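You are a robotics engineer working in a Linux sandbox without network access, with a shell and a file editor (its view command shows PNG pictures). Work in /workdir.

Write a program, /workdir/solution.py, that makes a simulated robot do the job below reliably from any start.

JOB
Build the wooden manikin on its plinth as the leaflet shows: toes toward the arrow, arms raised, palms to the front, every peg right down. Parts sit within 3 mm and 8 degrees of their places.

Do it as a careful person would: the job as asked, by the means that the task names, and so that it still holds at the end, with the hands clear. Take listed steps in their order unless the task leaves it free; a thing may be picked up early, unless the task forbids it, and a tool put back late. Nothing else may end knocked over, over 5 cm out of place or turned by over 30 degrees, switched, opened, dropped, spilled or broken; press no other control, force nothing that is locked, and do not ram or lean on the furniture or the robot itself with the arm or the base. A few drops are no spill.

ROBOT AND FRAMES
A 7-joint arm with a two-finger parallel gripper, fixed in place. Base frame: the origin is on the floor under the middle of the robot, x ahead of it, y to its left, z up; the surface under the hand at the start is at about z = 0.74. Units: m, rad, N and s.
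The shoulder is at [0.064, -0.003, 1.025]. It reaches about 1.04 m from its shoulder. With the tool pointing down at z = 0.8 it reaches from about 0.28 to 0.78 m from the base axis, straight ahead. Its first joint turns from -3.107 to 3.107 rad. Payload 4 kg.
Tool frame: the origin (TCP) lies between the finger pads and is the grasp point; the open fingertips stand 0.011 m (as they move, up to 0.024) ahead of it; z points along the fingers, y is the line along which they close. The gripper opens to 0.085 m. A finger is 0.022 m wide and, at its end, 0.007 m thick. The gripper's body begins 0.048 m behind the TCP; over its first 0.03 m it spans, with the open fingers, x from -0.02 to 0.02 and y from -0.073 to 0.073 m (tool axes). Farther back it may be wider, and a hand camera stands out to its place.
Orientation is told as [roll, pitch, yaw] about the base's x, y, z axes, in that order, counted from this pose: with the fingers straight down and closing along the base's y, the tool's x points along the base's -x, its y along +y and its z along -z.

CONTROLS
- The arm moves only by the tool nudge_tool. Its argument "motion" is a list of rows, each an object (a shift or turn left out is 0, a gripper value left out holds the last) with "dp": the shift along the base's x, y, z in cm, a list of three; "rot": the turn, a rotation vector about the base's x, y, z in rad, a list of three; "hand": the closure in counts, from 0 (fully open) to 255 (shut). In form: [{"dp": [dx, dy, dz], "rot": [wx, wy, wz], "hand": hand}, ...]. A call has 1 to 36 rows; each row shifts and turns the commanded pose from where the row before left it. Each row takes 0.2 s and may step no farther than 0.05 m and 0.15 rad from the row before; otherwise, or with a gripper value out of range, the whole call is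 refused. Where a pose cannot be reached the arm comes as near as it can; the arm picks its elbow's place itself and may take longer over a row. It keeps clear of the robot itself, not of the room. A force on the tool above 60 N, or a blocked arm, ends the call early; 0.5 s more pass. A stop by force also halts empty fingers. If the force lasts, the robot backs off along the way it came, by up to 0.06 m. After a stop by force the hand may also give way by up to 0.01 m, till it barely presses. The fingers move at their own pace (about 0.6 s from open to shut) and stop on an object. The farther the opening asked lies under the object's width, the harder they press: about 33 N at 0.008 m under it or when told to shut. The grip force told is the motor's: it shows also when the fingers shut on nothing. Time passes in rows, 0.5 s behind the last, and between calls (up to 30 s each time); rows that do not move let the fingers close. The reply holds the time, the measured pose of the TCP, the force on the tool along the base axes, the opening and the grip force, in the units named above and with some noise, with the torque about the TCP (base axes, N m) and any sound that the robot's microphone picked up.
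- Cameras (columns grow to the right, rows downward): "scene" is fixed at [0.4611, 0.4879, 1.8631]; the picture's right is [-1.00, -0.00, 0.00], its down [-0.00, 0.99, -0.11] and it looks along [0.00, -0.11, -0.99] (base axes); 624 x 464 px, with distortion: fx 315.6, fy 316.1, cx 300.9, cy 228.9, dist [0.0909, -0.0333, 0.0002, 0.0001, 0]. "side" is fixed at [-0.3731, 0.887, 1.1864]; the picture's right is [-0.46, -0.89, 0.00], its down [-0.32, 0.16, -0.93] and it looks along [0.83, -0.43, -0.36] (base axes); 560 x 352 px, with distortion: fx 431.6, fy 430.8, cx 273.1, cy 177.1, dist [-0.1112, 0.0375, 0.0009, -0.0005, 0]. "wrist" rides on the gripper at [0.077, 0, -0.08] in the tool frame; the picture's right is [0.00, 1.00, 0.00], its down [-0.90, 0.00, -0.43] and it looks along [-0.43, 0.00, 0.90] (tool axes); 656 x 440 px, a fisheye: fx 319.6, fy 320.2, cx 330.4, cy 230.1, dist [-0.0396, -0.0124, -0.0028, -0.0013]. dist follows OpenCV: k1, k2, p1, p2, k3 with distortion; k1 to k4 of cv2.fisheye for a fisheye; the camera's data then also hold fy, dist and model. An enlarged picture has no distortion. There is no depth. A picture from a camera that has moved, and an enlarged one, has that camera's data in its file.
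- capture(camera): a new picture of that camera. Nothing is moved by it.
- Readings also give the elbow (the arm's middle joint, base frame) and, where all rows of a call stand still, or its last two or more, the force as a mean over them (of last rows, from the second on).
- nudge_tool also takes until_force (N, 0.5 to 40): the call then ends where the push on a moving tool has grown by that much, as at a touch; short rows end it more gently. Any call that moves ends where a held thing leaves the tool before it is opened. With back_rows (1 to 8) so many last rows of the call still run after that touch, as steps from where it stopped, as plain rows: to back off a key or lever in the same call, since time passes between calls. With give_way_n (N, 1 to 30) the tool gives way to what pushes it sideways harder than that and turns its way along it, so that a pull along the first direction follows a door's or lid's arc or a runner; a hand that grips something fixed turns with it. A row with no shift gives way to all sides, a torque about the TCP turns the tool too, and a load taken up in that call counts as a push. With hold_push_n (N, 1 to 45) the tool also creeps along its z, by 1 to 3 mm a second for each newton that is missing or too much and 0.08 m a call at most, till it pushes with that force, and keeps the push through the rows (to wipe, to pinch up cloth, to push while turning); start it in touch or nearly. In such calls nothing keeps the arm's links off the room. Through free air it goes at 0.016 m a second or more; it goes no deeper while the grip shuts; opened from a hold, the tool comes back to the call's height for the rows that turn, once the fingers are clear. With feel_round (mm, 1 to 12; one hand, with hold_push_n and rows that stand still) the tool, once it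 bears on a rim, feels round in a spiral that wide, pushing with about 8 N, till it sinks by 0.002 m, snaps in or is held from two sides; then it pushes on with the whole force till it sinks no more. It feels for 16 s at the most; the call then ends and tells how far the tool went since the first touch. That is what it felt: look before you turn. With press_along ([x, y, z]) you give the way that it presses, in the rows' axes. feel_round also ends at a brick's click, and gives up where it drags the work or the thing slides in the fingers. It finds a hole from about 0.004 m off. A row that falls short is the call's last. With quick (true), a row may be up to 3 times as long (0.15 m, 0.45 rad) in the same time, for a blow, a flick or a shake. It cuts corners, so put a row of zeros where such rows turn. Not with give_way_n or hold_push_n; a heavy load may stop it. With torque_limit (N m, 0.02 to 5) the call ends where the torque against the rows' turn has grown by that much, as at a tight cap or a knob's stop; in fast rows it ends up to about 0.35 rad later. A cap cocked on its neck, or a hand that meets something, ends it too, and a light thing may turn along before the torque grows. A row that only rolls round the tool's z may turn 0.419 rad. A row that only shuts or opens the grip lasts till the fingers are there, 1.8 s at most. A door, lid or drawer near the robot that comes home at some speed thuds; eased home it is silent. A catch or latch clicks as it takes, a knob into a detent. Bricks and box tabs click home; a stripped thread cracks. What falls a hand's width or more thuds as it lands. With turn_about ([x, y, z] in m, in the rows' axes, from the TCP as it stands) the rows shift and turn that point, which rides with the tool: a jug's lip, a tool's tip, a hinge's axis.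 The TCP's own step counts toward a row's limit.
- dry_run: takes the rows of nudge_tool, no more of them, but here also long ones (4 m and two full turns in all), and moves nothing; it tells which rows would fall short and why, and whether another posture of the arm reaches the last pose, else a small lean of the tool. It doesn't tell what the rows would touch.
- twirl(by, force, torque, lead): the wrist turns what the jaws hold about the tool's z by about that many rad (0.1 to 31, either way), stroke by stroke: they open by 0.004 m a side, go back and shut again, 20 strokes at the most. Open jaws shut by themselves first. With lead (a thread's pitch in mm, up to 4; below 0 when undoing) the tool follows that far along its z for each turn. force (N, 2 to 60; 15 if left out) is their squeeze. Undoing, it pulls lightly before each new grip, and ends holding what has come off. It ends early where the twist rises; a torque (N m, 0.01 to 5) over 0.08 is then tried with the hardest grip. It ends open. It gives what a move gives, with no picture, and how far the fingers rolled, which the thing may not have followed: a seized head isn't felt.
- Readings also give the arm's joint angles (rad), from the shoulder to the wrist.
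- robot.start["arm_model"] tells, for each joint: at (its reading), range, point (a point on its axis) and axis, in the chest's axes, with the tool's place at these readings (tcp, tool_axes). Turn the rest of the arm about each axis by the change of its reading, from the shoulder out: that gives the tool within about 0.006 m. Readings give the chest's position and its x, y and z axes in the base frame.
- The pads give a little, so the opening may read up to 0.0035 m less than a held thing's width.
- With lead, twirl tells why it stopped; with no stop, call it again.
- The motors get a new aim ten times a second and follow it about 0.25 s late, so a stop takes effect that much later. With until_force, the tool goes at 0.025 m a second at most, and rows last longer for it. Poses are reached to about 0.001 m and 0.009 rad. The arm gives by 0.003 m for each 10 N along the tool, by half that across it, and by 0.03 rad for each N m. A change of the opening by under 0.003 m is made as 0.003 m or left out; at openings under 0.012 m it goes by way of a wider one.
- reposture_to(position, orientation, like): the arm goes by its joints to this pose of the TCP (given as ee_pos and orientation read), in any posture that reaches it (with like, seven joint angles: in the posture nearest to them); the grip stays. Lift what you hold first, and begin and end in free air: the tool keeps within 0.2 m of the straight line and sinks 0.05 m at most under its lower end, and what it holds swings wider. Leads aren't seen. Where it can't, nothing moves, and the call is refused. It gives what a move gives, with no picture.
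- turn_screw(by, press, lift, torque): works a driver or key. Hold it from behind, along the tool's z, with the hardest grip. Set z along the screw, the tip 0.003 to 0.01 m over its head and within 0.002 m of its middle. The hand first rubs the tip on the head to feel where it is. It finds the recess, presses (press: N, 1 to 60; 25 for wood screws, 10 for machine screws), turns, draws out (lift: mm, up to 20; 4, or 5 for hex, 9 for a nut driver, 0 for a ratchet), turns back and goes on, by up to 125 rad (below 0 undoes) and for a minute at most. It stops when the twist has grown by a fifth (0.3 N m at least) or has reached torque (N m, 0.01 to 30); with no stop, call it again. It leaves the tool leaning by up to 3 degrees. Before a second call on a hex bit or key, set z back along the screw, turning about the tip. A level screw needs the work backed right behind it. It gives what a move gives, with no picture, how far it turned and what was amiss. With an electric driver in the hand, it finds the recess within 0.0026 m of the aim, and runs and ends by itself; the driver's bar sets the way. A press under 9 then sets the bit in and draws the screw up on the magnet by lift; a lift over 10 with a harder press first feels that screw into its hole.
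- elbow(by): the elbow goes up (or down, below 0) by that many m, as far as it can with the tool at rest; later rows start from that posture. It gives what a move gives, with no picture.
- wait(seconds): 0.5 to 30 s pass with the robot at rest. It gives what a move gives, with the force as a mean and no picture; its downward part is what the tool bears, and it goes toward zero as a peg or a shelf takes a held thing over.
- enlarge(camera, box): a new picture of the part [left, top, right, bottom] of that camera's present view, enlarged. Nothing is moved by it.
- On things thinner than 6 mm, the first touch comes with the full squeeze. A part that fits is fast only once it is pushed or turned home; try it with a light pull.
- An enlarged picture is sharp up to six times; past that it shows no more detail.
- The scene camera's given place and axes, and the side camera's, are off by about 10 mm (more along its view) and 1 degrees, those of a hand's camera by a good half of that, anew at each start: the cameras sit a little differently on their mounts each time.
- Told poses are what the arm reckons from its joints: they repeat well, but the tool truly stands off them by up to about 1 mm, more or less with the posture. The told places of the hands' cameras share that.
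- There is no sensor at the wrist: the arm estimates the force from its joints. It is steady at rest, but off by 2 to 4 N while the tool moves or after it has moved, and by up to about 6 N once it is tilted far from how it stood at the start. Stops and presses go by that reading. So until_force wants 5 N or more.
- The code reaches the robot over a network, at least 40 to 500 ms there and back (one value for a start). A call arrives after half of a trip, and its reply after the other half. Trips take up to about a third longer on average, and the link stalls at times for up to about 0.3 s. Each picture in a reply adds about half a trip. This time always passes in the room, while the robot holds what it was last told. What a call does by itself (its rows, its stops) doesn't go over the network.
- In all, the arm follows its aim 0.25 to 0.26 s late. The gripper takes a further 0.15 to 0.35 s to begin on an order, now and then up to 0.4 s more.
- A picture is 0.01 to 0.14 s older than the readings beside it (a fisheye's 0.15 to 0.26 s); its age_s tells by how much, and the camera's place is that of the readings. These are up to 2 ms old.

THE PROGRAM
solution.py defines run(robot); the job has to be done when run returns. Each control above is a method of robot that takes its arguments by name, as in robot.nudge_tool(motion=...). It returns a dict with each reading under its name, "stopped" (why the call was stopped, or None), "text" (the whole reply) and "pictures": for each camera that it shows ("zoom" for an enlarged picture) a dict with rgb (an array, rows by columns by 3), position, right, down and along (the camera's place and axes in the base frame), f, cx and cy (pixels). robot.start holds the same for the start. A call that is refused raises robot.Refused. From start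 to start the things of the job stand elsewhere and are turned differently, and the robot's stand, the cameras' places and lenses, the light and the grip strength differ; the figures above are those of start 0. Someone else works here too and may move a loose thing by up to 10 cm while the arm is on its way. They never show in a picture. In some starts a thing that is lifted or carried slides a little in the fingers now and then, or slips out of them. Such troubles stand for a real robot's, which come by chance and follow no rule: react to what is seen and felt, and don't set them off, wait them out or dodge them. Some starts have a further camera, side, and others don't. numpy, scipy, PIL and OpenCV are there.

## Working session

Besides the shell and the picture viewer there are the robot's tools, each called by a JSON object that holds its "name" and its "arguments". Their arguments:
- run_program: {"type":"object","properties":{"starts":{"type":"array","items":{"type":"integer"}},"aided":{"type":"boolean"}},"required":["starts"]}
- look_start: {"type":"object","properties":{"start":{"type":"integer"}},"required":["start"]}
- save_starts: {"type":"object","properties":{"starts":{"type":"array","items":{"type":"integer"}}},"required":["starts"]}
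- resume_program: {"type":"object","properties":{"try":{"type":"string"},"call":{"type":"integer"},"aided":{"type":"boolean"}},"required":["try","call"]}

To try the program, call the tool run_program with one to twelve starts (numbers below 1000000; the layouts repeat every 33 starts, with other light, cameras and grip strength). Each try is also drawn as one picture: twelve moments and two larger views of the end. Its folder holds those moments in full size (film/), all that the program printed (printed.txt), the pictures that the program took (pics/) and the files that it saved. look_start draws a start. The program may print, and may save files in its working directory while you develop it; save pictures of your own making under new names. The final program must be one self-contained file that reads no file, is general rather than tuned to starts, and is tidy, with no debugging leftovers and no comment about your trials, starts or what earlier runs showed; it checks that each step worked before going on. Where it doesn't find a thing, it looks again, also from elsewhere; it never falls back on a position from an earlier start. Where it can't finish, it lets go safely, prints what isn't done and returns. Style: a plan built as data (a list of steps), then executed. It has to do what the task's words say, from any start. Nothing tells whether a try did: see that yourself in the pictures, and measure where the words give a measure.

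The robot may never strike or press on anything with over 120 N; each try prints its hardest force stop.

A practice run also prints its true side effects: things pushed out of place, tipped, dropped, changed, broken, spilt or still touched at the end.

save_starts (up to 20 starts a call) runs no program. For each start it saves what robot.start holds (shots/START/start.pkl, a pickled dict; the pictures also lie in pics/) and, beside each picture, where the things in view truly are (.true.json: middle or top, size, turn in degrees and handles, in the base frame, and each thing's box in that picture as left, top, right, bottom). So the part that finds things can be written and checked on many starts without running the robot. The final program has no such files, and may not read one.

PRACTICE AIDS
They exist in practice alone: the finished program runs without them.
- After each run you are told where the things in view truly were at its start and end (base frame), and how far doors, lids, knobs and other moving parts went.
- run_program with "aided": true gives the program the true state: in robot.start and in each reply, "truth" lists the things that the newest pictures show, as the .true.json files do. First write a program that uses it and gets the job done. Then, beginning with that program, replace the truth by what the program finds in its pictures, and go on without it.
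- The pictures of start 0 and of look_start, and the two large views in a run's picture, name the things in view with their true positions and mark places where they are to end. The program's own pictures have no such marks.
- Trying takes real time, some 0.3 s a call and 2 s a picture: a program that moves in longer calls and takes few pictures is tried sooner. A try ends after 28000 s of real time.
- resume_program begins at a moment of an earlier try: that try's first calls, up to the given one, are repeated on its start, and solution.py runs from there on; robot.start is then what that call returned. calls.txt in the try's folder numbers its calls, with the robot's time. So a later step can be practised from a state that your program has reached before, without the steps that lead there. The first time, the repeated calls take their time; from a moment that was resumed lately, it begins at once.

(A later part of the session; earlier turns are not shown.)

```bash
cd /workdir; cat dev/src/30_arm.py
```

```text
# ---------------------------------------------------------------- the arm

def about(axis, angles):
    return Rotation.from_rotvec(np.outer(angles, axis)).as_matrix()


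class Linkage:
    """The arm with its elbow straight above the line from shoulder to wrist, for planning."""

    FLIP = np.diag([-1.0, -1.0, 1.0])
    LOW = np.array([-1.7, -0.18, 0.3, -2.1, 0.3, -2.88])
    HIGH = np.array([1.62, 1.6, 2.42, 2.1, 1.97, 2.88])

    def __init__(self, start):
        model = start['arm_model']
        joints = np.array(model['point'])
        self.shoulder = np.array(start['chest position']) + (joints[0, 0], joints[0, 1], joints[1, 2])
        self.upper, self.fore = np.linalg.norm(joints[[3, 5]] - joints[[1, 3]], axis=1)
        self.hand = np.linalg.norm(model['tcp'] - joints[5])

    def solve(self, poses):
        """Six joint angles for each tool pose, and by how much they keep off their limits."""
        T = np.reshape(poses, (-1, 4, 4))
        d = T[:, :3, 3] - self.hand * T[:, :3, 2] - self.shoulder
        reach, a, b = np.linalg.norm(d, axis=1), self.upper, self.fore
        swing = np.arctan2(d[:, 1], d[:, 0])
        bend = np.arccos(np.clip((reach ** 2 - a * a - b * b) / (2 * a * b), -1, 1))
        lean = np.arccos(d[:, 2] / reach) - np.arctan2(b * np.sin(bend), a + b * np.cos(bend))
        M = (about(Z, swing) @ about(Y, lean + bend)).transpose(0, 2, 1) @ T[:, :3, :3] @ self.FLIP
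        q = np.c_[swing, lean, bend, -np.arctan2(M[:, 1, 2], M[:, 0, 2]),
                  np.arccos(np.clip(M[:, 2, 2], -1, 1)), -np.arctan2(M[:, 2, 1], -M[:, 2, 0])]
        return q, np.minimum(q - self.LOW, self.HIGH - q).min(1)

    def place(self, angles):
        """Tool poses, elbows and wrists for rows of joint angles."""
        q = np.atleast_2d(angles)
        upper = about(Z, q[:, 0]) @ about(Y, q[:, 1])
        fore = upper @ about(Y, q[:, 2])
        T = np.tile(np.eye(4), (len(q), 1, 1))
        T[:, :3, :3] = fore @ about(Z, -q[:, 3]) @ about(Y, q[:, 4]) @ about(Z, -q[:, 5]) @ self.FLIP
        elbow = self.shoulder + self.upper * upper[:, :, 2]
        wrist = elbow + self.fore * fore[:, :, 2]
        T[:, :3, 3] = wrist + self.hand * T[:, :3, 2]
        return T, elbow, wrist


class Room:
    """What is known to stand where."""

    def __init__(self, linkage):
        self.linkage = linkage
        self.table = TABLE
        self.unknown_height = 0.25      # things that are not found yet stand no higher
        self.edges = np.zeros((0, 3))   # the lines that bound the table's top
        self.leaflet = None
        self.trays = []
        self.plinth = None
        self.loose = []
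        self.built = {}
        self.chance = np.random.default_rng(0)
        self.last_seen = {}             # for a kind of part, where one went missing

    def parts(self):
        return [*self.loose, *self.built.values()]

    def things(self, without=None):
        return [thing for thing in (self.plinth, *self.trays, *self.parts()) if thing and thing is not without]

    def lose(self, part):
        """Notes that a part is no longer where it was thought to be."""
        self.loose = [other for other in self.loose if other is not part]
        self.built = {name: other for name, other in self.built.items() if other is not part}
        self.last_seen[part.kind] = part.middle

    def after(self, name, part, goal):
        """The room as it would be with a loose part built in."""
        room = copy.copy(self)
        room.loose = [other for other in self.loose if other is not part]
        room.built = {**self.built, name: Part(part.kind, goal)}
        return room

    def inside(self, points):
        """How far points lie within the table's edges."""
        return -(points[..., :2] @ self.edges[:, :2].T + self.edges[:, 2]).max(-1, initial=-1)

    def backed(self, eye, points):
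        """Which points are seen against the table's top, and not against the floor or the leaflet."""
        landing = eye + (points - eye) * (eye[2] - TABLE) / (eye[2] - points[..., 2:])
        backed = self.inside(landing) > 12 * MM
        if self.leaflet is not None:
            backed &= ~crosses(faces(self.leaflet), eye, landing.reshape(-1, 3)).reshape(backed.shape)
        return backed

    def mark_wood(self, view):
        """Sharpens a picture's map of wood by what is known to lie behind each pixel."""
        rays = view.rays(4)
        ends = (view.eye + rays * (TABLE - view.eye[2]) / np.minimum(rays[..., 2:], -0.01)).reshape(-1, 3)
        bare, plinth = self.backed(view.eye, ends), np.zeros(len(ends), bool)
        for stand in filter(None, (*self.trays, self.plinth)):
            planes = stand.kind.faces[0] @ inverse(stand.pose)
            bare &= ~crosses(planes - (0, 0, 0, 2 * MM), view.eye, ends)
            if stand is self.plinth:
                plinth = crosses(planes - (0, 0, 0, 1.5 * MM), view.eye, ends)
        view.wood = wood_map(view.rgb, *(cv2.resize(mask.reshape(rays.shape[:2]).astype(np.float32), view.size) > 0.5
                                         for mask in (bare, plinth)))

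    def cloud(self, site=None, without=None):
        """Points on all that is in the hand's way; they lie closer together near a site."""
        points = [turned([(z, 0.07) for z in np.arange(0.7, 1.12, 0.03)]) + (*self.linkage.shoulder[:2], 0)]
        if self.leaflet is not None:
            points.append(skin(self.leaflet, 0.015))
        for thing in self.things(without):
            points.append(apply(thing.pose, thing.kind.sparse_skin))
            if site is not None:
                points.append(thing.skin[np.linalg.norm(thing.skin - site, axis=1) < 0.075])
        points = np.vstack(points)
        return points[points[:, 2] > self.table + 2 * MM]

    def forearm_gap(self, tool, cloud):
        high = cloud[cloud[:, 2] > TABLE + 0.12]
        high = high[np.hypot(high[:, 0], high[:, 1]) > 0.17]
        _, (elbow,), (wrist,) = self.linkage.place(self.linkage.solve(tool)[0])
        share = np.clip((high - wrist) @ (elbow - wrist) / self.linkage.fore ** 2, 0, 1)
        return np.linalg.norm(high - wrist - np.outer(share, elbow - wrist), axis=1).min(initial=1) - 0.07

    def gap(self, tool, shape, cloud):
        """How far the hand and the forearm keep off the table and a cloud of points."""
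        return min(shape.lowest(tool) - self.table - self.unknown_height, shape.gap(apply(inverse(tool), cloud)),
                   self.forearm_gap(tool, cloud))


def line_between(A, B, step, turn_step=0.1):
    """Poses on the straight way from A to B, without A."""
    spin, shift = difference(B, A)
    n = int(max(np.linalg.norm(shift) / step, np.linalg.norm(spin) / turn_step)) + 1
    return [pose(turn(spin * k / n) @ A[:3, :3], A[:3, 3] + shift * k / n) for k in range(1, n + 1)]


def row(shift=(0, 0, 0), spin=(0, 0, 0)):
    return {'dp': [100 * float(d) for d in shift], 'rot': [float(w) for w in spin]}


class Arm:
    SHIFT_STEP, TURN_STEP = 1 * MM, 0.5 * DEG   # the least that it moves along and about a base axis

    def __init__(self, robot, room):
        self.robot, self.room, self.linkage = robot, room, room.linkage
        self.held = None                        # the part in the fingers, in the tool's frame
        self.errors = np.zeros(11)
        self.deadline = np.inf
        self.note(robot.start)

    def note(self, reply):
        self.reply = reply
        self.posture = Posture(reply, self.robot.start['arm_model'])
        self.opening = reply['opening']
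        self.force = np.array(reply['wrist_force'])  # dev
        if self.held and self.opening < 3 * MM:
            lost, self.held = self.load, None
            self.room.lose(lost)
            raise Trouble(f'the {lost.kind.name} slipped out of the fingers')
        return reply.get('stopped')

    @property
    def tool(self):
        return self.posture.tool(self.errors)

    @property
    def load(self):
        """The part in the fingers, in the base frame."""
        return Part(self.held.kind, self.tool @ self.held.pose)

    def shape(self):
        return Shape(self.opening, self.held)

    def angles(self):
        """The present posture in the linkage's terms."""
        q = self.linkage.solve(self.tool)[0][0]
        roll = self.reply['joint angles'][6]
        q[5] = roll + wrapped(q[5] - roll)
        return q

    def nudge(self, rows, **options):
        """Runs some rows; tells why it stopped, if it did."""
        for i in range(0, len(rows), 36):
            try:
                stopped = self.note(self.robot.nudge_tool(motion=rows[i:i + 36], **options))
            except self.robot.Refused as refusal:
                raise Trouble(f'a move was refused: {refusal}') from refusal
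            if stopped:
                log('      stopped:', stopped[:90] if 'as was asked' not in stopped else 'touch', self.force)  # dev
                return stopped
        return None

    def follow(self, poses, **options):
        poses = [T for A, B in zip([self.tool, *poses], poses) for T in line_between(A, B, 0.049, 0.148)]
        return self.nudge([row(*difference(B, A)[::-1]) for A, B in zip([self.tool, *poses], poses)], **options)

    def straight(self, goal, step=0.025, **options):
        return self.follow(line_between(self.tool, goal, step), **options)

    def slide(self, shift, step=0.025, **options):
        """Shifts by whole steps, which the arm follows more exactly than other ways."""
        shift = np.round(np.asarray(shift) / self.SHIFT_STEP) * self.SHIFT_STEP
        n = int(np.ceil(np.linalg.norm(shift) / step))
        return self.nudge([row(shift / n)] * n, **options) if n else None

    def trim(self, goal, point):
        """Moves by whole steps so that a point that rides with the tool nears its place; tells whether it had to."""
        spin, shift = difference(goal, self.tool)[0], apply(goal, point) - apply(self.tool, point)
        spins = (np.round(spin / self.TURN_STEP) + list(itertools.product((-1, 0, 1), (-1, 0, 1), (0,)))) * self.TURN_STEP
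        wanted = shift - np.cross(spins, self.tool[:3, :3] @ point)
        shifts = np.round(wanted / self.SHIFT_STEP) * self.SHIFT_STEP
        weight = (1, 1, 0.2, 0.025, 0.025, 0.025)
        misses = np.linalg.norm(np.c_[wanted - shifts, spin - spins] * weight, axis=1)
        k = misses.argmin()
        if np.linalg.norm(np.r_[shift, spin] * weight) < misses[k] + 0.15 * MM:
            return False
        n = int(max(np.linalg.norm(shifts[k]) / 0.005, np.linalg.norm(spins[k]) / 0.03)) + 1
        self.nudge([row(shifts[k] / n, spins[k] / n)] * n, until_force=10)
        return True

    def settle(self, goal, point):
        for _ in range(3):
            if not self.trim(goal, point):
                break

    def route(self, goal, detour=0):
        """Tool poses, a row apart, on a way to the goal that keeps clear of the room; each detour gives another."""
        start, (end,), (margin,) = self.angles(), *self.linkage.solve(goal)
        if margin < -0.03:
            raise Trouble('a pose is out of reach')
        shape, cloud = self.shape(), self.room.cloud()
        ends = [min(self.room.gap(T, shape, cloud), 0.03) for T in (self.tool, goal)]
        lift, chance = np.eye(6)[1], np.random.default_rng(detour)
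        ways = [[start - a * lift, end - b * lift]
                for a, b in sorted(itertools.product((0, 0.08, 0.18, 0.32, 0.5), repeat=2), key=sum) if detour < 2]
        ways += [[q + chance.normal(0, 0.25, 6) - 0.3 * lift for q in (start, end)] for _ in range(120)]
        best = (-np.inf, None)
        for way in ways:
            stops = [start, *np.clip(way, np.minimum(self.linkage.LOW, start), np.maximum(self.linkage.HIGH, start)), end]
            fine = np.vstack([np.linspace(a, b, int(np.abs(b - a).max() / 0.01) + 2) for a, b in zip(stops, stops[1:])])
            poses = self.linkage.place(fine)[0]
            moves = np.diff(poses, axis=0)
            run = np.r_[0, np.cumsum(np.maximum(np.linalg.norm(moves[:, :3, 3], axis=1) / 0.04,
                                                np.linalg.norm(moves[:, :3, :3], axis=(1, 2)) / 0.17))]
            marks = np.unique(np.searchsorted(run, np.linspace(0, run[-1], int(run[-1] * 2) + 2)).clip(0, len(run) - 1))
            worst = np.inf
            for k in marks[np.argsort(np.abs(run[marks] - run[-1] / 2))]:
                wanted = min(0.03, ends[0] + 0.004 * run[k], ends[1] + 0.004 * (run[-1] - run[k]))
                worst = min(worst, self.room.gap(poses[k], shape, cloud) - wanted)
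                if worst <= best[0]:
                    break
            else:
                count = int(run[-1]) + 2
                eased = np.interp(np.arange(1, count + 3), (0, 2, count, count + 2), np.array((0, 1, count - 1, count)) * run[-1] / count)
                best = (worst, [*poses[np.searchsorted(run, eased[:-1]).clip(0, len(run) - 1)], goal])
                if worst > -0.002:
                    break
        if best[0] < -0.02:
            raise Trouble('there is no clear way')
        return best[1]

    def raise_elbow(self):
        """Brings the elbow back over the line from shoulder to wrist, with the tool at rest."""
        like = np.insert(self.angles(), 2, 0.0).tolist()
        try:
            self.note(self.robot.reposture_to(position=self.reply['ee_pos'], orientation=self.reply['orientation'], like=like))
        except self.robot.Refused:
            log('      reposture refused', like, self.reply['joint angles'])  # dev
            pass

    def travel(self, goal):
        if self.reply['t'] > self.deadline:
            raise TimeUp('the time is up')
        for detour in range(4):
            if self.follow(self.route(goal, detour)):
                raise Trouble('the arm was stopped on its way')
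            spin, shift = difference(goal, self.tool)
            there = np.linalg.norm(shift) < 0.01 and np.linalg.norm(spin) < 0.05
            if not there: log('      short', shift * 1e3, spin, self.reply['joint angles'], self.linkage.solve(goal)[0], self.reply['text'][-200:])  # dev
            if abs(self.reply['joint angles'][2]) > 0.2 or not there:
                self.raise_elbow()
            if there:
                return
        raise Trouble('the arm fell short')

    def open_to(self, width):
        self.nudge([{'hand': int(round(255 * np.clip(1 - width / FULL_OPENING, 0, 1)))}])

    def rest(self, seconds=0.5):
        self.note(self.robot.wait(seconds=seconds))


class Eyes:
    """The hand camera."""

    def __init__(self, robot, arm):
        self.robot, self.arm, self.room = robot, arm, arm.room
        self.lens = robot.start['pictures']['wrist']
        self.size = np.array(self.lens['rgb'].shape[1::-1])
        self.mount = inverse(arm.posture.told) @ told_pose(self.lens)

    def view(self, picture):
        """A new picture as a view. Its place also tells the tool's, more steadily than the readings do."""
        self.arm.posture.told = told_pose(picture) @ inverse(self.mount)
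        view = View(picture, self.arm.posture, self.arm.errors)
        self.room.mark_wood(view)
        return view

    def wide(self):
        self.arm.rest()
        return self.view(self.robot.capture(camera='wrist')['pictures']['wrist'])

    def close_up(self, point, size, rested=False):
        """An enlarged picture of what lies within a size around a point."""
        if not rested:
            self.arm.rest()
        local = apply(inverse(self.arm.posture.camera(self.arm.errors, self.mount)), point)
        half = np.clip(size / 2 / np.linalg.norm(local) * self.lens['f'], 55, self.size[1] / 2)
        middle = np.clip(project(self.lens, local), half, self.size - half)
        reply = self.robot.enlarge(camera='wrist', box=[int(v) for v in (*(middle - half), *(middle + half))])
        return self.view(reply['pictures']['zoom'])

    def aimed(self, eye, target, up, above=0.0):
        """The tool pose that has the camera at a place and a target so far above the picture's middle."""
        along = unit(target - eye)
        right = unit(np.cross(along, up))
        return pose(np.c_[right, np.cross(along, right), along] @ turn(-X * above), eye) @ inverse(self.mount)

    def look_around(self, point, size, count, earlier=(), best_slant=0.5, distances=(0.24,), rolls=(None,)):
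        """Pictures of a point from several sides; enlarged ones if a size is given."""
        views, cloud = [], self.room.cloud()
        others = cloud[np.linalg.norm((cloud - point)[:, :2], axis=1) > 0.04]
        for k in range(count):
            distance, wanted_roll = distances[k % len(distances)], rolls[k % len(rolls)]
            choices = np.array(list(itertools.product((0.2, 0.5, 0.75, 1.0), np.arange(12) * np.pi / 6,
                                                      np.arange(-3, 4) * 0.6, (distance, distance + 0.08))))
            slant, side, roll, far = choices.T
            rays = np.c_[np.sin(slant) * np.cos(side), np.sin(slant) * np.sin(side), np.cos(slant)]
            tools = np.array([self.aimed(point + ray * d, point, turn(Z * (heading(point) + r)) @ X, 12 * DEG)
                              for ray, r, d in zip(rays, roll, far)])
            angles, margins = self.arm.linkage.solve(tools)
            costs = 0.15 * np.abs(angles - self.arm.angles()).max(1) + np.abs(slant - best_slant) + 4 * far
            if wanted_roll is not None:
                costs += 0.6 * np.abs(roll - wanted_roll)
            for view in (*earlier, *views):
                costs += 1.5 * np.maximum(0.8 - np.arccos(np.clip(rays @ unit(view.eye - point), -1, 1)), 0)
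            hidden = [(np.linalg.norm(np.cross(others - point, ray), axis=1)[(others - point) @ ray > 0] < 0.02).any()
                      for ray in rays[::14]]
            costs += np.repeat(hidden, 14)
            shape = self.arm.shape()
            for j in np.argsort(costs):
                if margins[j] > 0.05 and self.room.gap(tools[j], shape, cloud) > 0.025:
                    self.arm.travel(tools[j])
                    views.append(self.close_up(point, size) if size else self.wide())
                    break
        if not views:
            raise Trouble('a place cannot be looked at')
        return views
```

```bash
cd /workdir; cat dev/src/40_plan.py
```

```text
# ---------------------------------------------------------------- choosing grips

STANDOFF, LIFT = 0.05, 0.045      # how far the empty hand goes straight along its fingers, and a part straight up
OPEN_BY = 6.5 * MM                # how much wider than a part the fingers open


def backed_off(tools, distance=STANDOFF):
    return tools @ flat_pose(0, 0, -distance)


def raised(tools, height=LIFT):
    return flat_pose(0, 0, height) @ tools


def hanging(point):
    """The tool pointing down at a point, with its camera on the side away from the robot."""
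    return pose(turn(Z * (heading(point) + np.pi)) @ DOWN, point)


@lru_cache(maxsize=None)
def grip_table(kind):
    """All grips on a kind of part: the tool's poses in the part's frame, the widths and the costs."""
    poses, widths, costs = [], [], []
    for point, line, cost in kind.grips:
        along = np.arange(-0.07, 0.07, 0.0001)
        inside = along[np.min([beyond(planes, point + np.outer(along, line)) for planes in kind.faces], 0) < 0]
        middle, width = point + line * (inside[0] + inside[-1]) / 2, inside[-1] - inside[0]
        down = unit(np.cross(line, np.cross(line, Z if abs(line[2]) < 0.9 else Y)))
        for y, angle in itertools.product((line, -line), np.arange(24) * np.pi / 12):
            z = turn(line * angle) @ down
            R = np.c_[np.cross(y, z), y, z]
            for bite, aside in (*itertools.product((4, 7, 12), (-6.5, 0, 6.5)), (3, -8), (3, 8)):
                poses.append(pose(R, middle - R @ (aside * MM, 0, fingertip(width) - bite * MM)))
                widths.append(width)
                costs.append(cost + {3: 0.9, 4: 0.45, 7: 0.12, 12: 0}[bite] + 0.3 * (aside != 0))
    return np.array(poses), np.array(widths), np.array(costs)


@lru_cache(maxsize=None)
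def grip_fits(kind, k):
    """Whether the fingers meet the part where the grip means them to, and nowhere else."""
    poses, widths, _ = grip_table(kind)
    return Shape(widths[k] + 1.6 * MM).gap(apply(inverse(poses[k]), kind.skin)) > 0


class Site:
    """A pose of a part, with what each grip costs there: for taking the part, or for leaving it."""

    def __init__(self, room, kind, T, cloud, final=False):
        self.room, self.kind, self.pose, self.cloud, self.final = room, kind, T, cloud, final
        self.risk = 3.0 if T[2, 2] > 0.99 else 2.0      # the cost of putting the part down here; on its peg it may topple
        self.surcharges = {}

    @cached_property
    def costs(self):
        grips, widths, _ = grip_table(self.kind)
        return self.rough_costs(self.pose @ grips, widths)

    def rough_costs(self, tools, widths, leeway=0.0):
        """Costs from reach, tilt and the table alone; inf where a grip is out of the question."""
        tilt = np.arccos(np.clip(-tools[:, 2, 2], -1, 1))
        costs = np.where(tilt < 78 * DEG + 150 * leeway, 0.5 * (tilt / (60 * DEG)) ** 2, np.inf)
        floor = min(self.room.table, apply(self.pose, self.kind.corners)[:, 2].min())
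        for width in np.unique(widths.round(3)):
            those = np.flatnonzero((widths.round(3) == width) & np.isfinite(costs))
            height = np.minimum(Shape(width).lowest(tools[those]), Shape(min(width + OPEN_BY, FULL_OPENING)).lowest(tools[those]))
            costs[those] += self.nearness(height - floor + leeway + 0.6 * MM)
        those = np.flatnonzero(np.isfinite(costs))
        if len(those):
            margin = np.min([self.room.linkage.solve(T)[1] for T in (tools[those], backed_off(tools[those]), raised(tools[those]))], 0)
            costs[those] += np.where(margin > 0.02 - 30 * leeway, 1.5 * np.maximum(0.3 - margin, 0), np.inf)
        if self.final:
            sight = unit(tools[:, :3] @ (0.077, 0, -0.08, 1) - self.pose[:3, 3])
            slant = np.arccos(sight[:, 2]) / DEG
            costs += np.maximum(slant - 35, 0) / 30 + np.maximum(14 - slant, 0) / 60
            if not self.kind.sockets:   # only its peg shows how it lies in the fingers
                costs += np.maximum(33 - slant, 0) / 12
        return costs

    @staticmethod
    def nearness(gap):
        return np.where(gap > 1.2 * MM, 0.7 * np.clip(1 - gap / (5 * MM), 0, 1), np.inf)

    def surcharge(self, tool, width, leeway=0.0):
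        """What the nearness of other things adds to a grip's cost."""
        shut, wide = Shape(width), Shape(min(width + OPEN_BY, FULL_OPENING))
        gap = np.inf
        for T, shape in ((tool, wide), (raised(tool, 0.02), shut), (raised(tool), shut),
                         (backed_off(tool, 0.022), wide), (backed_off(tool), wide)):
            gap = min(gap, shape.gap(apply(inverse(T), self.cloud)) + leeway, self.room.forearm_gap(T, self.cloud))
            if gap < 1.2 * MM:
                break
        return float(self.nearness(gap))

    def extra(self, k):
        if k not in self.surcharges:
            grips, widths, _ = grip_table(self.kind)
            self.surcharges[k] = self.surcharge(self.pose @ grips[k], widths[k]) if grip_fits(self.kind, k) else np.inf
        return self.surcharges[k]

    def cost_as_held(self, held, width):
        """What it costs to leave a part here as it lies in the fingers; this may come closer to things than a plan."""
        tool = self.pose @ inverse(held.pose)
        cost = self.rough_costs(tool[None], np.array([width]), 1 * MM)[0]
        return cost + self.surcharge(tool, width, 1 * MM) if cost < np.inf else cost


@dataclass
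class Move:
    cost: float
    grip: np.ndarray      # the tool's pose in the part's frame
    width: float
    target: Site


class Planner:
    def __init__(self, room):
        self.room = room

    def goal_sites(self, kind, goal, without=None):
        cloud = self.room.cloud(apply(goal, kind.middle), without)
        return [Site(self.room, kind, goal @ T, cloud, True) for T in kind.turns]

    def best_move(self, source, targets, onward, limit=np.inf):
        """The cheapest way to carry a part from a site to one of some others, each with a cost to go on from it."""
        grips, widths, own = grip_table(source.kind)
        usable = np.flatnonzero(own + source.costs < limit)
        costs = np.array([target.costs[usable] + more for target, more in zip(targets, onward)]) + (own + source.costs)[usable]
        best, open_ways = None, np.argwhere(costs < limit)
        for j, i in open_ways[np.argsort(costs[costs < limit])]:
            cost, k = costs[j, i], usable[i]
            if cost >= limit:
                break
            if cost + source.extra(k) < limit and cost + source.extra(k) + targets[j].extra(k) < limit:
                best = Move(cost + source.extra(k) + targets[j].extra(k), grips[k], widths[k], targets[j])
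                limit = best.cost - 0.05
        return best

    def free_places(self, near, without=None, count=2):
        """Places on the table with room around them, in easy reach."""
        grid = plane_grid((0.3, 0), 0.7, 0.015, TABLE).reshape(-1, 3)
        radius = np.linalg.norm(grid[:, :2], axis=1)
        grid = grid[(radius > 0.36) & (radius < 0.74) & (grid[:, 0] > 0.15) & (self.room.inside(grid) > 0.07)]
        room_around = cKDTree(self.room.cloud(without=without)[:, :2]).query(grid[:, :2])[0]
        merit = (np.minimum(room_around, 0.1) - 0.05 * np.linalg.norm(grid - near, axis=1)
                 - 0.15 * np.abs(np.linalg.norm(grid[:, :2], axis=1) - 0.55)
                 - 0.4 * np.maximum(0.22 - np.linalg.norm(grid - self.room.plinth.middle, axis=1), 0)
                 - (room_around < 0.05))
        places = []
        for _ in range(count):
            places.append(grid[merit.argmax()])
            merit -= np.linalg.norm(grid - places[-1], axis=1) < 0.15
        return places

    def sites(self, kind, ups, place, without=None):
        """The poses of a part on the table at a place, with each of some directions of its own pointing up."""
        cloud = self.room.cloud(place, without)
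        return [Site(self.room, kind, raised(kind.resting(up, yaw, *place[:2]), self.room.table - TABLE), cloud)
                for up in ups for yaw in np.arange(8) * np.pi / 4]

    def next_move(self, part, goal):
        """The next thing to do with a loose part: into its place if that goes well, else to a better rest."""
        kind, source = part.kind, Site(self.room, part.kind, part.pose, self.room.cloud(part.middle, part))
        goals = self.goal_sites(kind, goal, part)
        best = self.best_move(source, goals, np.zeros(len(goals)))
        if best and best.cost < 3.2 or not self.best_move(source, [source], [0]):
            return best
        ups = list(kind.rests)
        if max(up @ part.pose[2, :3] for up in ups) < np.cos(8 * DEG):
            ups.append(kind.steady[np.argmax(kind.steady @ part.pose[2, :3])])
        places = self.free_places(part.middle, part)
        for place in places:
            rests = self.sites(kind, ups, place, part)
            targets, onward = goals, np.zeros(len(goals))
            for _ in range(4):
                moves = [self.best_move(rest, targets, onward) for rest in rests]
                targets = goals + rests
                onward = np.r_[np.zeros(len(goals)),
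                               [move.cost + rest.risk if move else np.inf for rest, move in zip(rests, moves)]]
                best = self.best_move(source, targets, onward, best.cost if best else np.inf) or best
                if best:
                    return best
        return self.tumble(source, self.sites(kind, thinned(unit(self.room.chance.normal(size=(99, 3))), 0.8), places[0], part))

    def tumble(self, source, sites):
        """A last resort: the part is turned as nearly upright as a grip allows, and then left to settle as it may."""
        return self.best_move(source, sites, [15 - 4 * site.pose[2, 2] for site in sites])

    def rest_for(self, held, width, near):
        """Where and how to put down a part as it lies in the fingers."""
        places = self.free_places(near)
        rests = [rest for place in places for rest in self.sites(held.kind, held.kind.rests, place)]
        costs = [rest.cost_as_held(held, width) + rest.risk for rest in rests]
        if min(costs) < np.inf:
            return rests[np.argmin(costs)]
        tool = hanging(places[0])
        tool = raised(tool, self.room.table - Shape(min(width + OPEN_BY, FULL_OPENING), held).lowest(tool))
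        return Site(self.room, held.kind, tool @ held.pose, rests[0].cloud)

    def pressing_pose(self, part):
        """The pose in which the shut fingertips rest on a built part, right above its peg."""
        top = part.kind.corners[np.hypot(*part.kind.corners[:, :2].T) < 0.01, 2].max()
        cloud, shape = self.room.cloud(part.middle, part), Shape(0.0)
        tools = np.array([backed_off(pose(turn(Z * side) @ turn(Y * tilt) @ turn(Z * roll) @ DOWN, apply(part.pose, Z * top)), fingertip(0.0))
                          for tilt, side, roll in itertools.product((0, 0.25), *[np.arange(8) * np.pi / 4] * 2)])
        merits = [min(self.room.gap(raised(tool, -4 * MM), shape, cloud), 0.015, margin / 20) - 0.1 * tool[2, 2]
                  for tool, margin in zip(tools, self.room.linkage.solve(tools)[1])]
        return tools[np.argmax(merits)]
```

```bash
cd /workdir; cat dev/src/35_finding.py
```

```text
# ---------------------------------------------------------------- finding things

def plane_grid(middle, half, cell, z):
    """Points on a level square or rectangle, as rows by columns; x grows along a row."""
    xs, ys = (c + np.arange(-round(h / cell), round(h / cell) + 1) * cell for c, h in zip(middle, np.broadcast_to(half, 2)))
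    return np.dstack([*np.meshgrid(xs, ys), np.full((len(ys), len(xs)), z)])


def disc(radius):
    return cv2.getStructuringElement(cv2.MORPH_ELLIPSE, (2 * radius + 1,) * 2)


def outer_rectangle(points):
    """The corners of the least rectangle around some points, seen from above; what juts out narrowly is left out."""
    points = points[:, :2].astype(np.float32)
    if len(points) < 100:
        raise Trouble('the table is not in sight')
    for side in unit(np.diff(cv2.boxPoints(cv2.minAreaRect(points))[:3], axis=0)):
        strips = (points @ side / 0.01 - (points @ side).min() / 0.01).astype(int)
        counts = np.bincount(strips)
        points = points[counts[strips] > 0.2 * np.median(counts[strips])]
    return cv2.boxPoints(cv2.minAreaRect(points)).astype(float)


def table_outline(picture):
    """The corners of the table's top, from a fixed camera's picture."""
    grid = plane_grid((0.3, 0), 1.3, 0.01, TABLE)
    at = project(picture, apply(inverse(told_pose(picture)), grid))
    bare = sample(table_map(cv2.GaussianBlur(picture['rgb'], (0, 0), 1)), at) > 0.5
    bare = cv2.morphologyEx(bare.astype(np.uint8), cv2.MORPH_OPEN, disc(2))
    labels = ndimage.label(cv2.dilate(bare, disc(8)))[0] * bare
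    return outer_rectangle(grid[labels == 1 + np.bincount(labels.ravel(), minlength=2)[1:].argmax()])


class Survey:
    """What wide pictures from several places agree on, over a grid along the table's sides."""

    CELL = 3 * MM

    def __init__(self, room, corners, views):
        across, along = sorted(corners[1:3] - corners[:2], key=np.linalg.norm)
        middle = corners.mean(0)
        self.frame = flat_pose(*middle, 0, heading(across * np.sign(across @ middle)))
        self.grid = apply(self.frame, plane_grid((0, 0), np.linalg.norm([across, along], axis=1) / 2 + 0.04, self.CELL, TABLE))
        self.room, self.views = room, views
        self.top = room.inside(self.grid) > 0

    def looks(self, points, maps, backed=False):
        """What each view's map shows at some points; nan where it tells nothing."""
        found = []
        for view, image in zip(self.views, maps):
            values = sample(np.where(view.unknown(self.room.parts()), np.nan, image), view.pixels(points), np.nan)
            told = np.linalg.norm(points - view.eye, axis=-1) < 0.75
            if backed:
                told[told] = self.room.backed(view.eye, points[told])
            found.append(np.where(told, values, np.nan))
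        return np.array(found)

    def covered(self, height=0.0):
        """For each cell, 0 if a view sees the bare table through it at a height, 1 if none does, else nan."""
        return 1 - np.fmax.reduce(self.looks(self.grid + Z * height, [table_map(view.rgb) for view in self.views]))

    def table(self):
        """The corners of the table's top."""
        found = cv2.morphologyEx((self.covered() < 0.5).astype(np.uint8), cv2.MORPH_OPEN, disc(4))
        return outer_rectangle(self.grid[found > 0])

    def rectangle(self, filled, size, angles, open_back=False):
        """The pose of the rectangle that is best filled and has an empty border, and how well."""
        best = (-np.inf, None)
        inner = np.round(np.array(size) / self.CELL / 2).astype(int) * 2 + 1
        stencil = np.full(inner[::-1] + 10, -1.0, np.float32)
        stencil[5:-5, 5:-5] = 1
        if open_back:
            stencil[:, -5:] = 0
        stencil = np.where(stencil > 0, 1 / (stencil > 0).sum(), stencil / (stencil < 0).sum())
        reach = int(np.hypot(*stencil.shape) / 2) + 1
        for angle in angles:
            warp = cv2.getRotationMatrix2D((stencil.shape[1] // 2, stencil.shape[0] // 2), -angle / DEG, 1)
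            warp[:, 2] += reach - np.array(stencil.shape[::-1]) // 2
            scores = cv2.filter2D(filled.astype(np.float32), -1, cv2.warpAffine(stencil, warp, (2 * reach + 1,) * 2),
                                  borderType=cv2.BORDER_CONSTANT)
            cell = np.unravel_index(scores.argmax(), scores.shape)
            if scores[cell] > best[0]:
                best = (scores[cell], flat_pose(*self.grid[cell][:2], TABLE, heading(self.frame[:3, 0]) + angle))
        return best[::-1]

    def plinth(self):
        wood = self.looks(self.grid + Z * PLINTH_HEIGHT, [wood_map(view.rgb) for view in self.views])
        filled = np.nansum(wood, 0) / np.maximum(np.isfinite(wood).sum(0), 2) * self.top
        place, score = self.rectangle(filled, np.ptp(PLINTH.corners, axis=0)[:2], np.arange(0, 180, 4) * DEG)
        if score < 0.45:
            raise Trouble('the plinth is not in sight')
        return Part(PLINTH, shifted(place, Z * PLINTH_HEIGHT))

    def leaflet(self):
        """The corners of the leaflet's stand, which is the one wide thing on the table."""
        filled = np.nan_to_num(self.covered(), nan=0.3) * self.top
        found = [self.rectangle(filled * (apply(inverse(self.frame), self.grid)[..., 0] * np.cos(way) > -0.05),
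                                (0.15, 0.43), way + np.arange(-30, 31, 1.5) * DEG, True) for way in (0, np.pi)]
        place, score = max(found, key=lambda f: f[1])
        log('leaflet', [round(float(f[1]), 2) for f in found], place[:2, 3], heading(place[:3, 0]) / DEG)  # dev
        return apply(place @ flat_pose(-0.075, 0, 0), LEAFLET) if score > 0.35 else None

    def under(self, solids):
        """The cells under some convex solids, given by their corners."""
        mask = np.zeros(self.top.shape, np.uint8)
        for corners in solids:
            cells = apply(inverse(self.frame), corners)[:, :2] / self.CELL + np.array(mask.shape[::-1]) // 2
            cv2.fillConvexPoly(mask, cv2.convexHull(np.round(cells).astype(np.int32)), 1)
        return mask > 0

    def trays(self):
        """The trays; where the pictures tell nothing, they stay as they were known."""
        room, trays = self.room, []
        filled = self.covered(TRAY_HEIGHT - 2 * MM)
        filled = np.where(np.isnan(filled), self.under(tray.pieces[0] for tray in room.trays), filled) * self.top
        filled[self.under(solid for solid in (room.plinth.pieces[0], room.leaflet) if solid is not None)] = 0
        while len(trays) < len(TRAYS):
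            kinds = [kind for kind in TRAYS if all(tray.kind is not kind for tray in trays)]
            found = [self.rectangle(filled, np.ptp(kind.corners, axis=0)[:2], np.arange(0, 180, 2) * DEG) for kind in kinds]
            kind, (place, score) = max(zip(kinds, found), key=lambda f: f[1][1])
            if score < 0.4:
                break
            tray = Part(kind, shifted(place, Z * (room.table - TABLE + TRAY_HEIGHT)))
            trays.append(fit(tray, self.views, room.parts(), (2,) * 6, slack((0.01, 0.01, 3), (5, 5, 0.01))))
            log('  ', kind.name, '%.2f' % score, trays[-1].middle * 1e3, (trays[-1].middle - tray.middle) * 1e3)  # dev
            filled[self.under(tray.pieces)] = 0
        return trays

    def wood(self, points=None):
        """Of some points, else of all over the table, those where unknown wood seems to be, and how sure each is."""
        if points is None:
            points = np.vstack([self.grid[self.top] + Z * height for height in np.arange(4, 60, 6) * MM])
        wood = np.minimum(1.2 * self.looks(points, [view.wood for view in self.views], True), 1)
        agreed = np.nansum(wood, 0) / np.maximum(np.isfinite(wood).sum(0) + 0.4, 2.4)
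        return points[agreed > 0.5], agreed[agreed > 0.5] ** 4

    def glare(self, spots):
        """For some places, whether all that looks like wood around them is merely burnt out, as in a patch of sun."""
        around = plane_grid((0, 0), 0.018, self.CELL, -0.01).reshape(-1, 3)
        warm = self.looks(np.array(spots)[:, None] + around, [warm_map(view.rgb) for view in self.views])
        return np.nansum(warm, (0, 2)) < 0.01 * np.isfinite(warm).sum((0, 2))


def heaps(points, shares, known, tried):
    """The middles and weights of the heaps of wood that neither a known part nor a tried place accounts for."""
    free = np.ones(len(points), bool)
    for part in known:
        free &= cKDTree(part.skin).query(points, distance_upper_bound=0.01)[0] > 0.007
    for spot in tried:
        free &= np.linalg.norm((points - spot)[:, :2], axis=1) > 0.024
    points, shares, found = points[free], shares[free], []
    while len(points) and len(found) < 30:
        tree = cKDTree(points[:, :2])
        seeds = thinned(points[:, :2], 0.008)
        weight = [shares[near].sum() for near in tree.query_ball_point(seeds, 0.018)]
        if max(weight) < 2:
            break
        middle = seeds[np.argmax(weight)]
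        for _ in range(3):
            near = tree.query_ball_point(middle, 0.025)
            middle = np.average(points[near, :2], 0, shares[near])
        found.append((np.r_[middle, TABLE + 0.024], max(weight)))
        far = np.linalg.norm(points[:, :2] - middle, axis=1) > 0.03
        points, shares = points[far], shares[far]
    return found


def likely_poses(kind, every_way):
    ups = [Z] + [up for up in kind.lies if up[2] < 0.999]
    if every_way:
        ups = [turn(Z * b) @ turn(Y * a) @ Z for a in np.arange(22, 170, 22) * DEG
               for b in np.arange(0, 2 * np.pi / kind.ways ** (2 if kind.ways == 4 else 1), 0.42 / np.sin(a))]
    for up in ups:
        span = 2 * np.pi / (kind.ways ** (4 if kind.ways == 4 else 1) if abs(up[2]) > 0.999 else 1)
        yield [(up, yaw) for yaw in np.arange(0, span, 15 * DEG)]


def identify(spot, views, room, kinds, every_way):
    """The part near a spot that best accounts for the wood in some pictures, and its support."""
    cell, z, size, play = 1.5 * MM, TABLE + 0.02, 56, 20
    grid, known = plane_grid(spot[:2], (size + play) * cell, cell, z), room.things()
    evidence = [sample(np.where(view.unknown(room.parts()), 0, 2 * view.wood - 1).astype(np.float32), view.pixels(grid))
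                for view in views]
    evidence = [np.where(room.backed(view.eye, grid), wood, np.minimum(wood, 0)) for view, wood in zip(views, evidence)]
    slants = [(spot - view.eye)[:2] / (view.eye[2] - z) / cell for view in views]

    def scores(part):
        maps = []
        for view, wood in zip(views, evidence):
            shade = np.zeros((2 * size + 1,) * 2, np.uint8)
            for piece in part.pieces:
                flat = view.eye[:2] + (piece - view.eye)[:, :2] * (z - view.eye[2]) / (piece[:, 2:] - view.eye[2])
                cv2.fillConvexPoly(shade, cv2.convexHull((((flat - spot[:2]) / cell + size) * 8).astype(np.int32)), 1, shift=3)
            x, y, w, h = cv2.boundingRect(shade)
            maps.append(cv2.matchTemplate(wood[y:y + h + 2 * play, x:x + w + 2 * play],
                                          shade[y:y + h, x:x + w].astype(np.float32), cv2.TM_CCORR)
                        if w else np.zeros((2 * play + 1,) * 2))
        return maps

    guesses = []
    for kind in kinds:
        for family in likely_poses(kind, every_way):
            found = []
            for up, yaw in family:
                part = Part(kind, kind.resting(up, yaw, *spot[:2]))
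                maps = scores(part)
                for rise in (0, 6.5 * MM, TRAY_HEIGHT):
                    total = sum(np.roll(m, -np.round(slant * rise)[::-1].astype(int), (0, 1)) for m, slant in zip(maps, slants))
                    row, column = np.unravel_index(total.argmax(), total.shape)
                    found.append((total.max(), yaw, shifted(part.pose, ((column - play) * cell, (row - play) * cell, rise))))
            first = max(found, key=lambda f: f[0])
            other = max(found, key=lambda f: f[0] - 1e6 * (abs(wrapped(f[1] - first[1])) < 1.0))
            lowest = max(found[::3], key=lambda f: f[0])
            guesses += [(f[0], Part(kind, f[2])) for f in {id(f): f for f in (first, other, lowest)}.values()]
    guesses.sort(key=lambda guess: -guess[0])
    best = (0, None, 0)
    for score, guess in guesses[:16]:
        if score < max(0.6 * guesses[0][0], 40):
            break
        part = fit(guess, views, known, WIDE[2:], slack(30, 20))
        share = support(part, views, known)
        merit = sum(m[play, play] for m in scores(part)) * share ** 2
        if merit > best[0] and abs(part.skin[:, 2].min() - TABLE - 0.012) < 0.018:
            best = (merit, part, share)
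    return best[1:]


def arrow_forward(plinth, views):
    """The plinth turned so that its arrow lies where the pictures show something white."""
    patch = ARROW.mean(0) + (ARROW - ARROW.mean(0)) * 0.4

    def whiteness(T):
        spot, beside = (apply(T, patch + X * x) for x in (0, 0.03))
        return np.median([np.log((sample(view.rgb, view.pixels(spot))[..., 2].mean() + 10)
                                 / (sample(view.rgb, view.pixels(beside))[..., 2].mean() + 10)) for view in views])

    log('arrow', whiteness(plinth.pose), whiteness(plinth.pose @ flat_pose(0, 0, 0, np.pi)))  # dev
    return Part(PLINTH, max(plinth.pose, plinth.pose @ flat_pose(0, 0, 0, np.pi), key=whiteness))


class Finder:
    """Fills the room's picture of what stands where, and mends it when things have moved."""

    SURE = 0.6

    def __init__(self, robot, eyes, wanted):
        self.eyes, self.arm, self.room, self.wanted = eyes, eyes.arm, eyes.room, wanted
        self.corners = table_outline(robot.start['pictures']['scene'])
        self.sightings = []
        self.surveys = 0

    def missing(self):
        """The kinds of the parts whose places are not known."""
        found = [part.kind for part in (*self.room.parts(), self.arm.held) if part]
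        return [kind for kind in KINDS if found.count(kind) < self.wanted.count(kind)]

    def wide_views(self):
        """Pictures from two arcs over the table, each time from somewhat other places."""
        across = min(self.corners[1:3] - self.corners[:2], key=np.linalg.norm)
        ahead = heading(across * np.sign(across @ self.corners.mean(0)))
        ends = np.clip(ahead + np.array((0.95, -0.95)) + (0, 0.2, -0.2)[self.surveys % 3], -1.4, 1.4)
        bearings = np.linspace(*sorted(ends, key=lambda end: abs(end - heading(self.arm.tool[:3, 3]))), 9)
        stations = [(0.6, bearing, 0.05) for bearing in bearings[::2]] + [(0.46, bearing, -0.1) for bearing in bearings[-2::-2]]
        self.surveys += 1
        views, cloud = [], self.room.cloud()
        for radius, bearing, lean in stations:
            out = turn(Z * bearing) @ X
            for height in (1.17, 1.23, 1.29):
                eye = out * radius + Z * height
                tool = self.eyes.aimed(eye, eye - Z + out * lean, out)
                if self.arm.linkage.solve(tool)[1][0] > 0 and self.room.gap(tool, self.arm.shape(), cloud) > 0.02:
                    self.arm.travel(tool)
                    views.append(self.eyes.wide())
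                    break
        return views

    def find_plinth(self, survey):
        """Finds the plinth, and on it how the camera sits."""
        self.room.plinth, plinth = None, survey.plinth()
        views = self.eyes.look_around(plinth.middle, 0.23, 7, distances=(0.36, 0.2), rolls=(0, 1.5, 1.5, 0, -1.5, -1.5, 0))
        errors = calibrate([(plinth, views)], self.arm.errors, np.repeat((20, 14, 9, 6, 3, 2, 2, 1.5, 1, 0.6), 2))
        keep('plinth', (plinth.pose, views))  # dev
        log('plinth', plinth.pose[:3, 3] * 1e3, 'support %.2f' % support(plinth, views), errors * 1e3)  # dev
        if support(plinth, views) < 0.35:
            raise Trouble('the plinth is not where it seemed to be')
        self.arm.errors = errors
        self.room.plinth = arrow_forward(plinth, views)
        self.room.table = plinth.pose[2, 3] - PLINTH_HEIGHT
        self.sightings = [(self.room.plinth, views)]

    def map_table(self, views):
        """Finds the table's edges and the leaflet."""
        for view in views:
            view.correct(self.arm.errors)
        self.room.edges = ConvexHull(Survey(self.room, self.corners, views).table()).equations
        survey = Survey(self.room, self.corners, views)
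        self.room.leaflet = survey.leaflet()
        self.room.unknown_height = 0.09
        return survey

    def examine(self, spot):
        """Looks closely at a place, and notes the missing part that is there, if one is."""
        views = self.eyes.look_around(spot, 0.14, 3)
        for again in (False, True):
            part, share = identify(spot, views, self.room, self.missing(), False)
            if part and share < 0.72:
                part, share = max((part, share), identify(part.middle, views, self.room, self.missing(), True), key=lambda f: f[1])
            if part and 0.3 < share < self.SURE:
                share = max(share, lenient_support(part, views, self.room.things()) - 0.12)
            log('   spot', spot[:2] * 1e3, *((part.kind.name, part.middle * 1e3, '%.2f' % share) if part else ()))  # dev
            if not part or share < 0.3 or (share > self.SURE and np.linalg.norm((part.middle - spot)[:2]) < 0.03) or again:
                break
            spot = part.middle
            views += self.eyes.look_around(spot, 0.14, 2, views)
        if not part or share < (self.SURE if len(views) <= 3 else 0.5):
            keep('miss', (spot, views))  # dev
            return None
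        others = self.room.things()
        for _ in range(3):
            part, lead = squared(fit(part, views, others, FINE), views, others)
            if lead > 3.5:
                break
            views += self.eyes.look_around(part.pose[:3, 3], 0.09, 2, views, 0.95, (0.2,))
        log('        lead %.1f' % lead, 'tilt %.0f' % (np.arccos(part.pose[2, 2]) / DEG))  # dev
        self.room.loose.append(part)
        if self.sightings:
            self.sightings.append((part, views))
            self.arm.errors = calibrate(self.sightings, self.arm.errors, (2, 1.5, 1, 0.6))
        return part

    def search(self, survey):
        """Finds the trays in a survey, and looks at its heaps of wood until no part is missing."""
        self.room.trays = survey.trays()
        for view in survey.views:
            self.room.mark_wood(view)
        points, tried = None, []
        while self.missing() and len(tried) < 10:
            points, shares = survey.wood(points)
            found = heaps(points, shares, self.room.parts(), tried)
            if not found:
                break
            plinth = PLINTH.faces[0] @ inverse(shifted(self.room.plinth.pose, Z * 0.014))
            spots, weights = map(np.array, zip(*found))
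            doubts = 12 / weights + 2 * (beyond(plinth, spots) < 5 * MM) + 2 * survey.glare(spots)
            spot = spots[np.argmin(np.linalg.norm(spots - self.arm.tool[:3, 3], axis=1) + doubts)]
            log('  heap', *[(int(w), round(d, 1)) for s, w, d in zip(spots, weights, doubts.tolist()) if (s == spot).all()])  # dev
            if not self.examine(spot):
                tried.append(spot)

    def explore(self):
        """Finds the table, the plinth, the trays and all parts."""
        for _ in range(3):
            try:
                views = self.wide_views()
                keep('wide', (self.corners, views))  # dev
                if not self.room.plinth:
                    self.find_plinth(self.map_table(views))
                self.search(self.map_table(views))
            except Trouble as trouble:
                print('While looking around,', trouble)
                log('explore trouble', trouble)  # dev
            if not self.missing():
                break
        if not self.room.plinth:
            raise Trouble('the plinth was not found')
        self.arm.errors = calibrate(self.sightings, self.arm.errors, (1.5, 1, 0.6, 0.6, 0.5))
        self.room.table = self.room.plinth.pose[2, 3] - PLINTH_HEIGHT
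        keep('sight', self.sightings)  # dev
        self.sightings = None
        self.room.unknown_height = 0.0

    def find_again(self, kind):
        """Looks for a part that is not where it was: first around that place, then over the whole table."""
        near = np.r_[self.room.last_seen.get(kind, self.room.plinth.middle)[:2], TABLE]
        if self.examine(near + Z * 0.024) and kind not in self.missing():
            return
        for k in range(4):
            views = self.wide_views() if k % 2 else self.eyes.look_around(near, None, 4 + k, distances=(0.33,))
            keep('again', (self.corners, views))  # dev
            self.search(Survey(self.room, self.corners, views))
            if kind not in self.missing():
                return
        raise Trouble(f'a {kind.name} is not to be found')

    def follow_plinth(self):
        """Tells whether the plinth has been moved; if so, the figure has gone with it."""
        room, before = self.room, self.room.plinth
        level = slack((0.2, 0.2, 5), (10, 10, 0.2))
        views = self.eyes.look_around(before.middle, 0.23, 2, distances=(0.3,))
        seen = fit(before, views, room.things(before), (2, 2, 2, 1.5, 1, 0.6), level)
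        log('   plinth', (seen.middle - before.middle) * 1e3, '%.2f' % support(seen, views, room.things(before)))  # dev
        if support(seen, views, room.things(before)) < 0.35:
            room.unknown_height = max(part.skin[:, 2].max() for part in (before, *room.built.values())) - room.table
            try:
                room.plinth = None
                seen = Survey(room, self.corners, self.wide_views()).plinth()
                views = self.eyes.look_around(seen.middle, 0.26, 3, distances=(max(0.3, room.unknown_height + 0.17),))
                seen = fit(Part(PLINTH, shifted(seen.pose, Z * (room.table - TABLE))), views, (), WIDE, level)
            finally:
                room.plinth, room.unknown_height = before, 0.0
            if support(seen, views) < 0.3:
                raise Trouble('the plinth is not to be found')
            seen = arrow_forward(seen, views)
        motion = seen.pose @ inverse(before.pose)
        for part in (before, *room.built.values()):
            part.pose = motion @ part.pose
        return np.linalg.norm(apply(motion, seen.middle) - seen.middle) > 3 * MM
```

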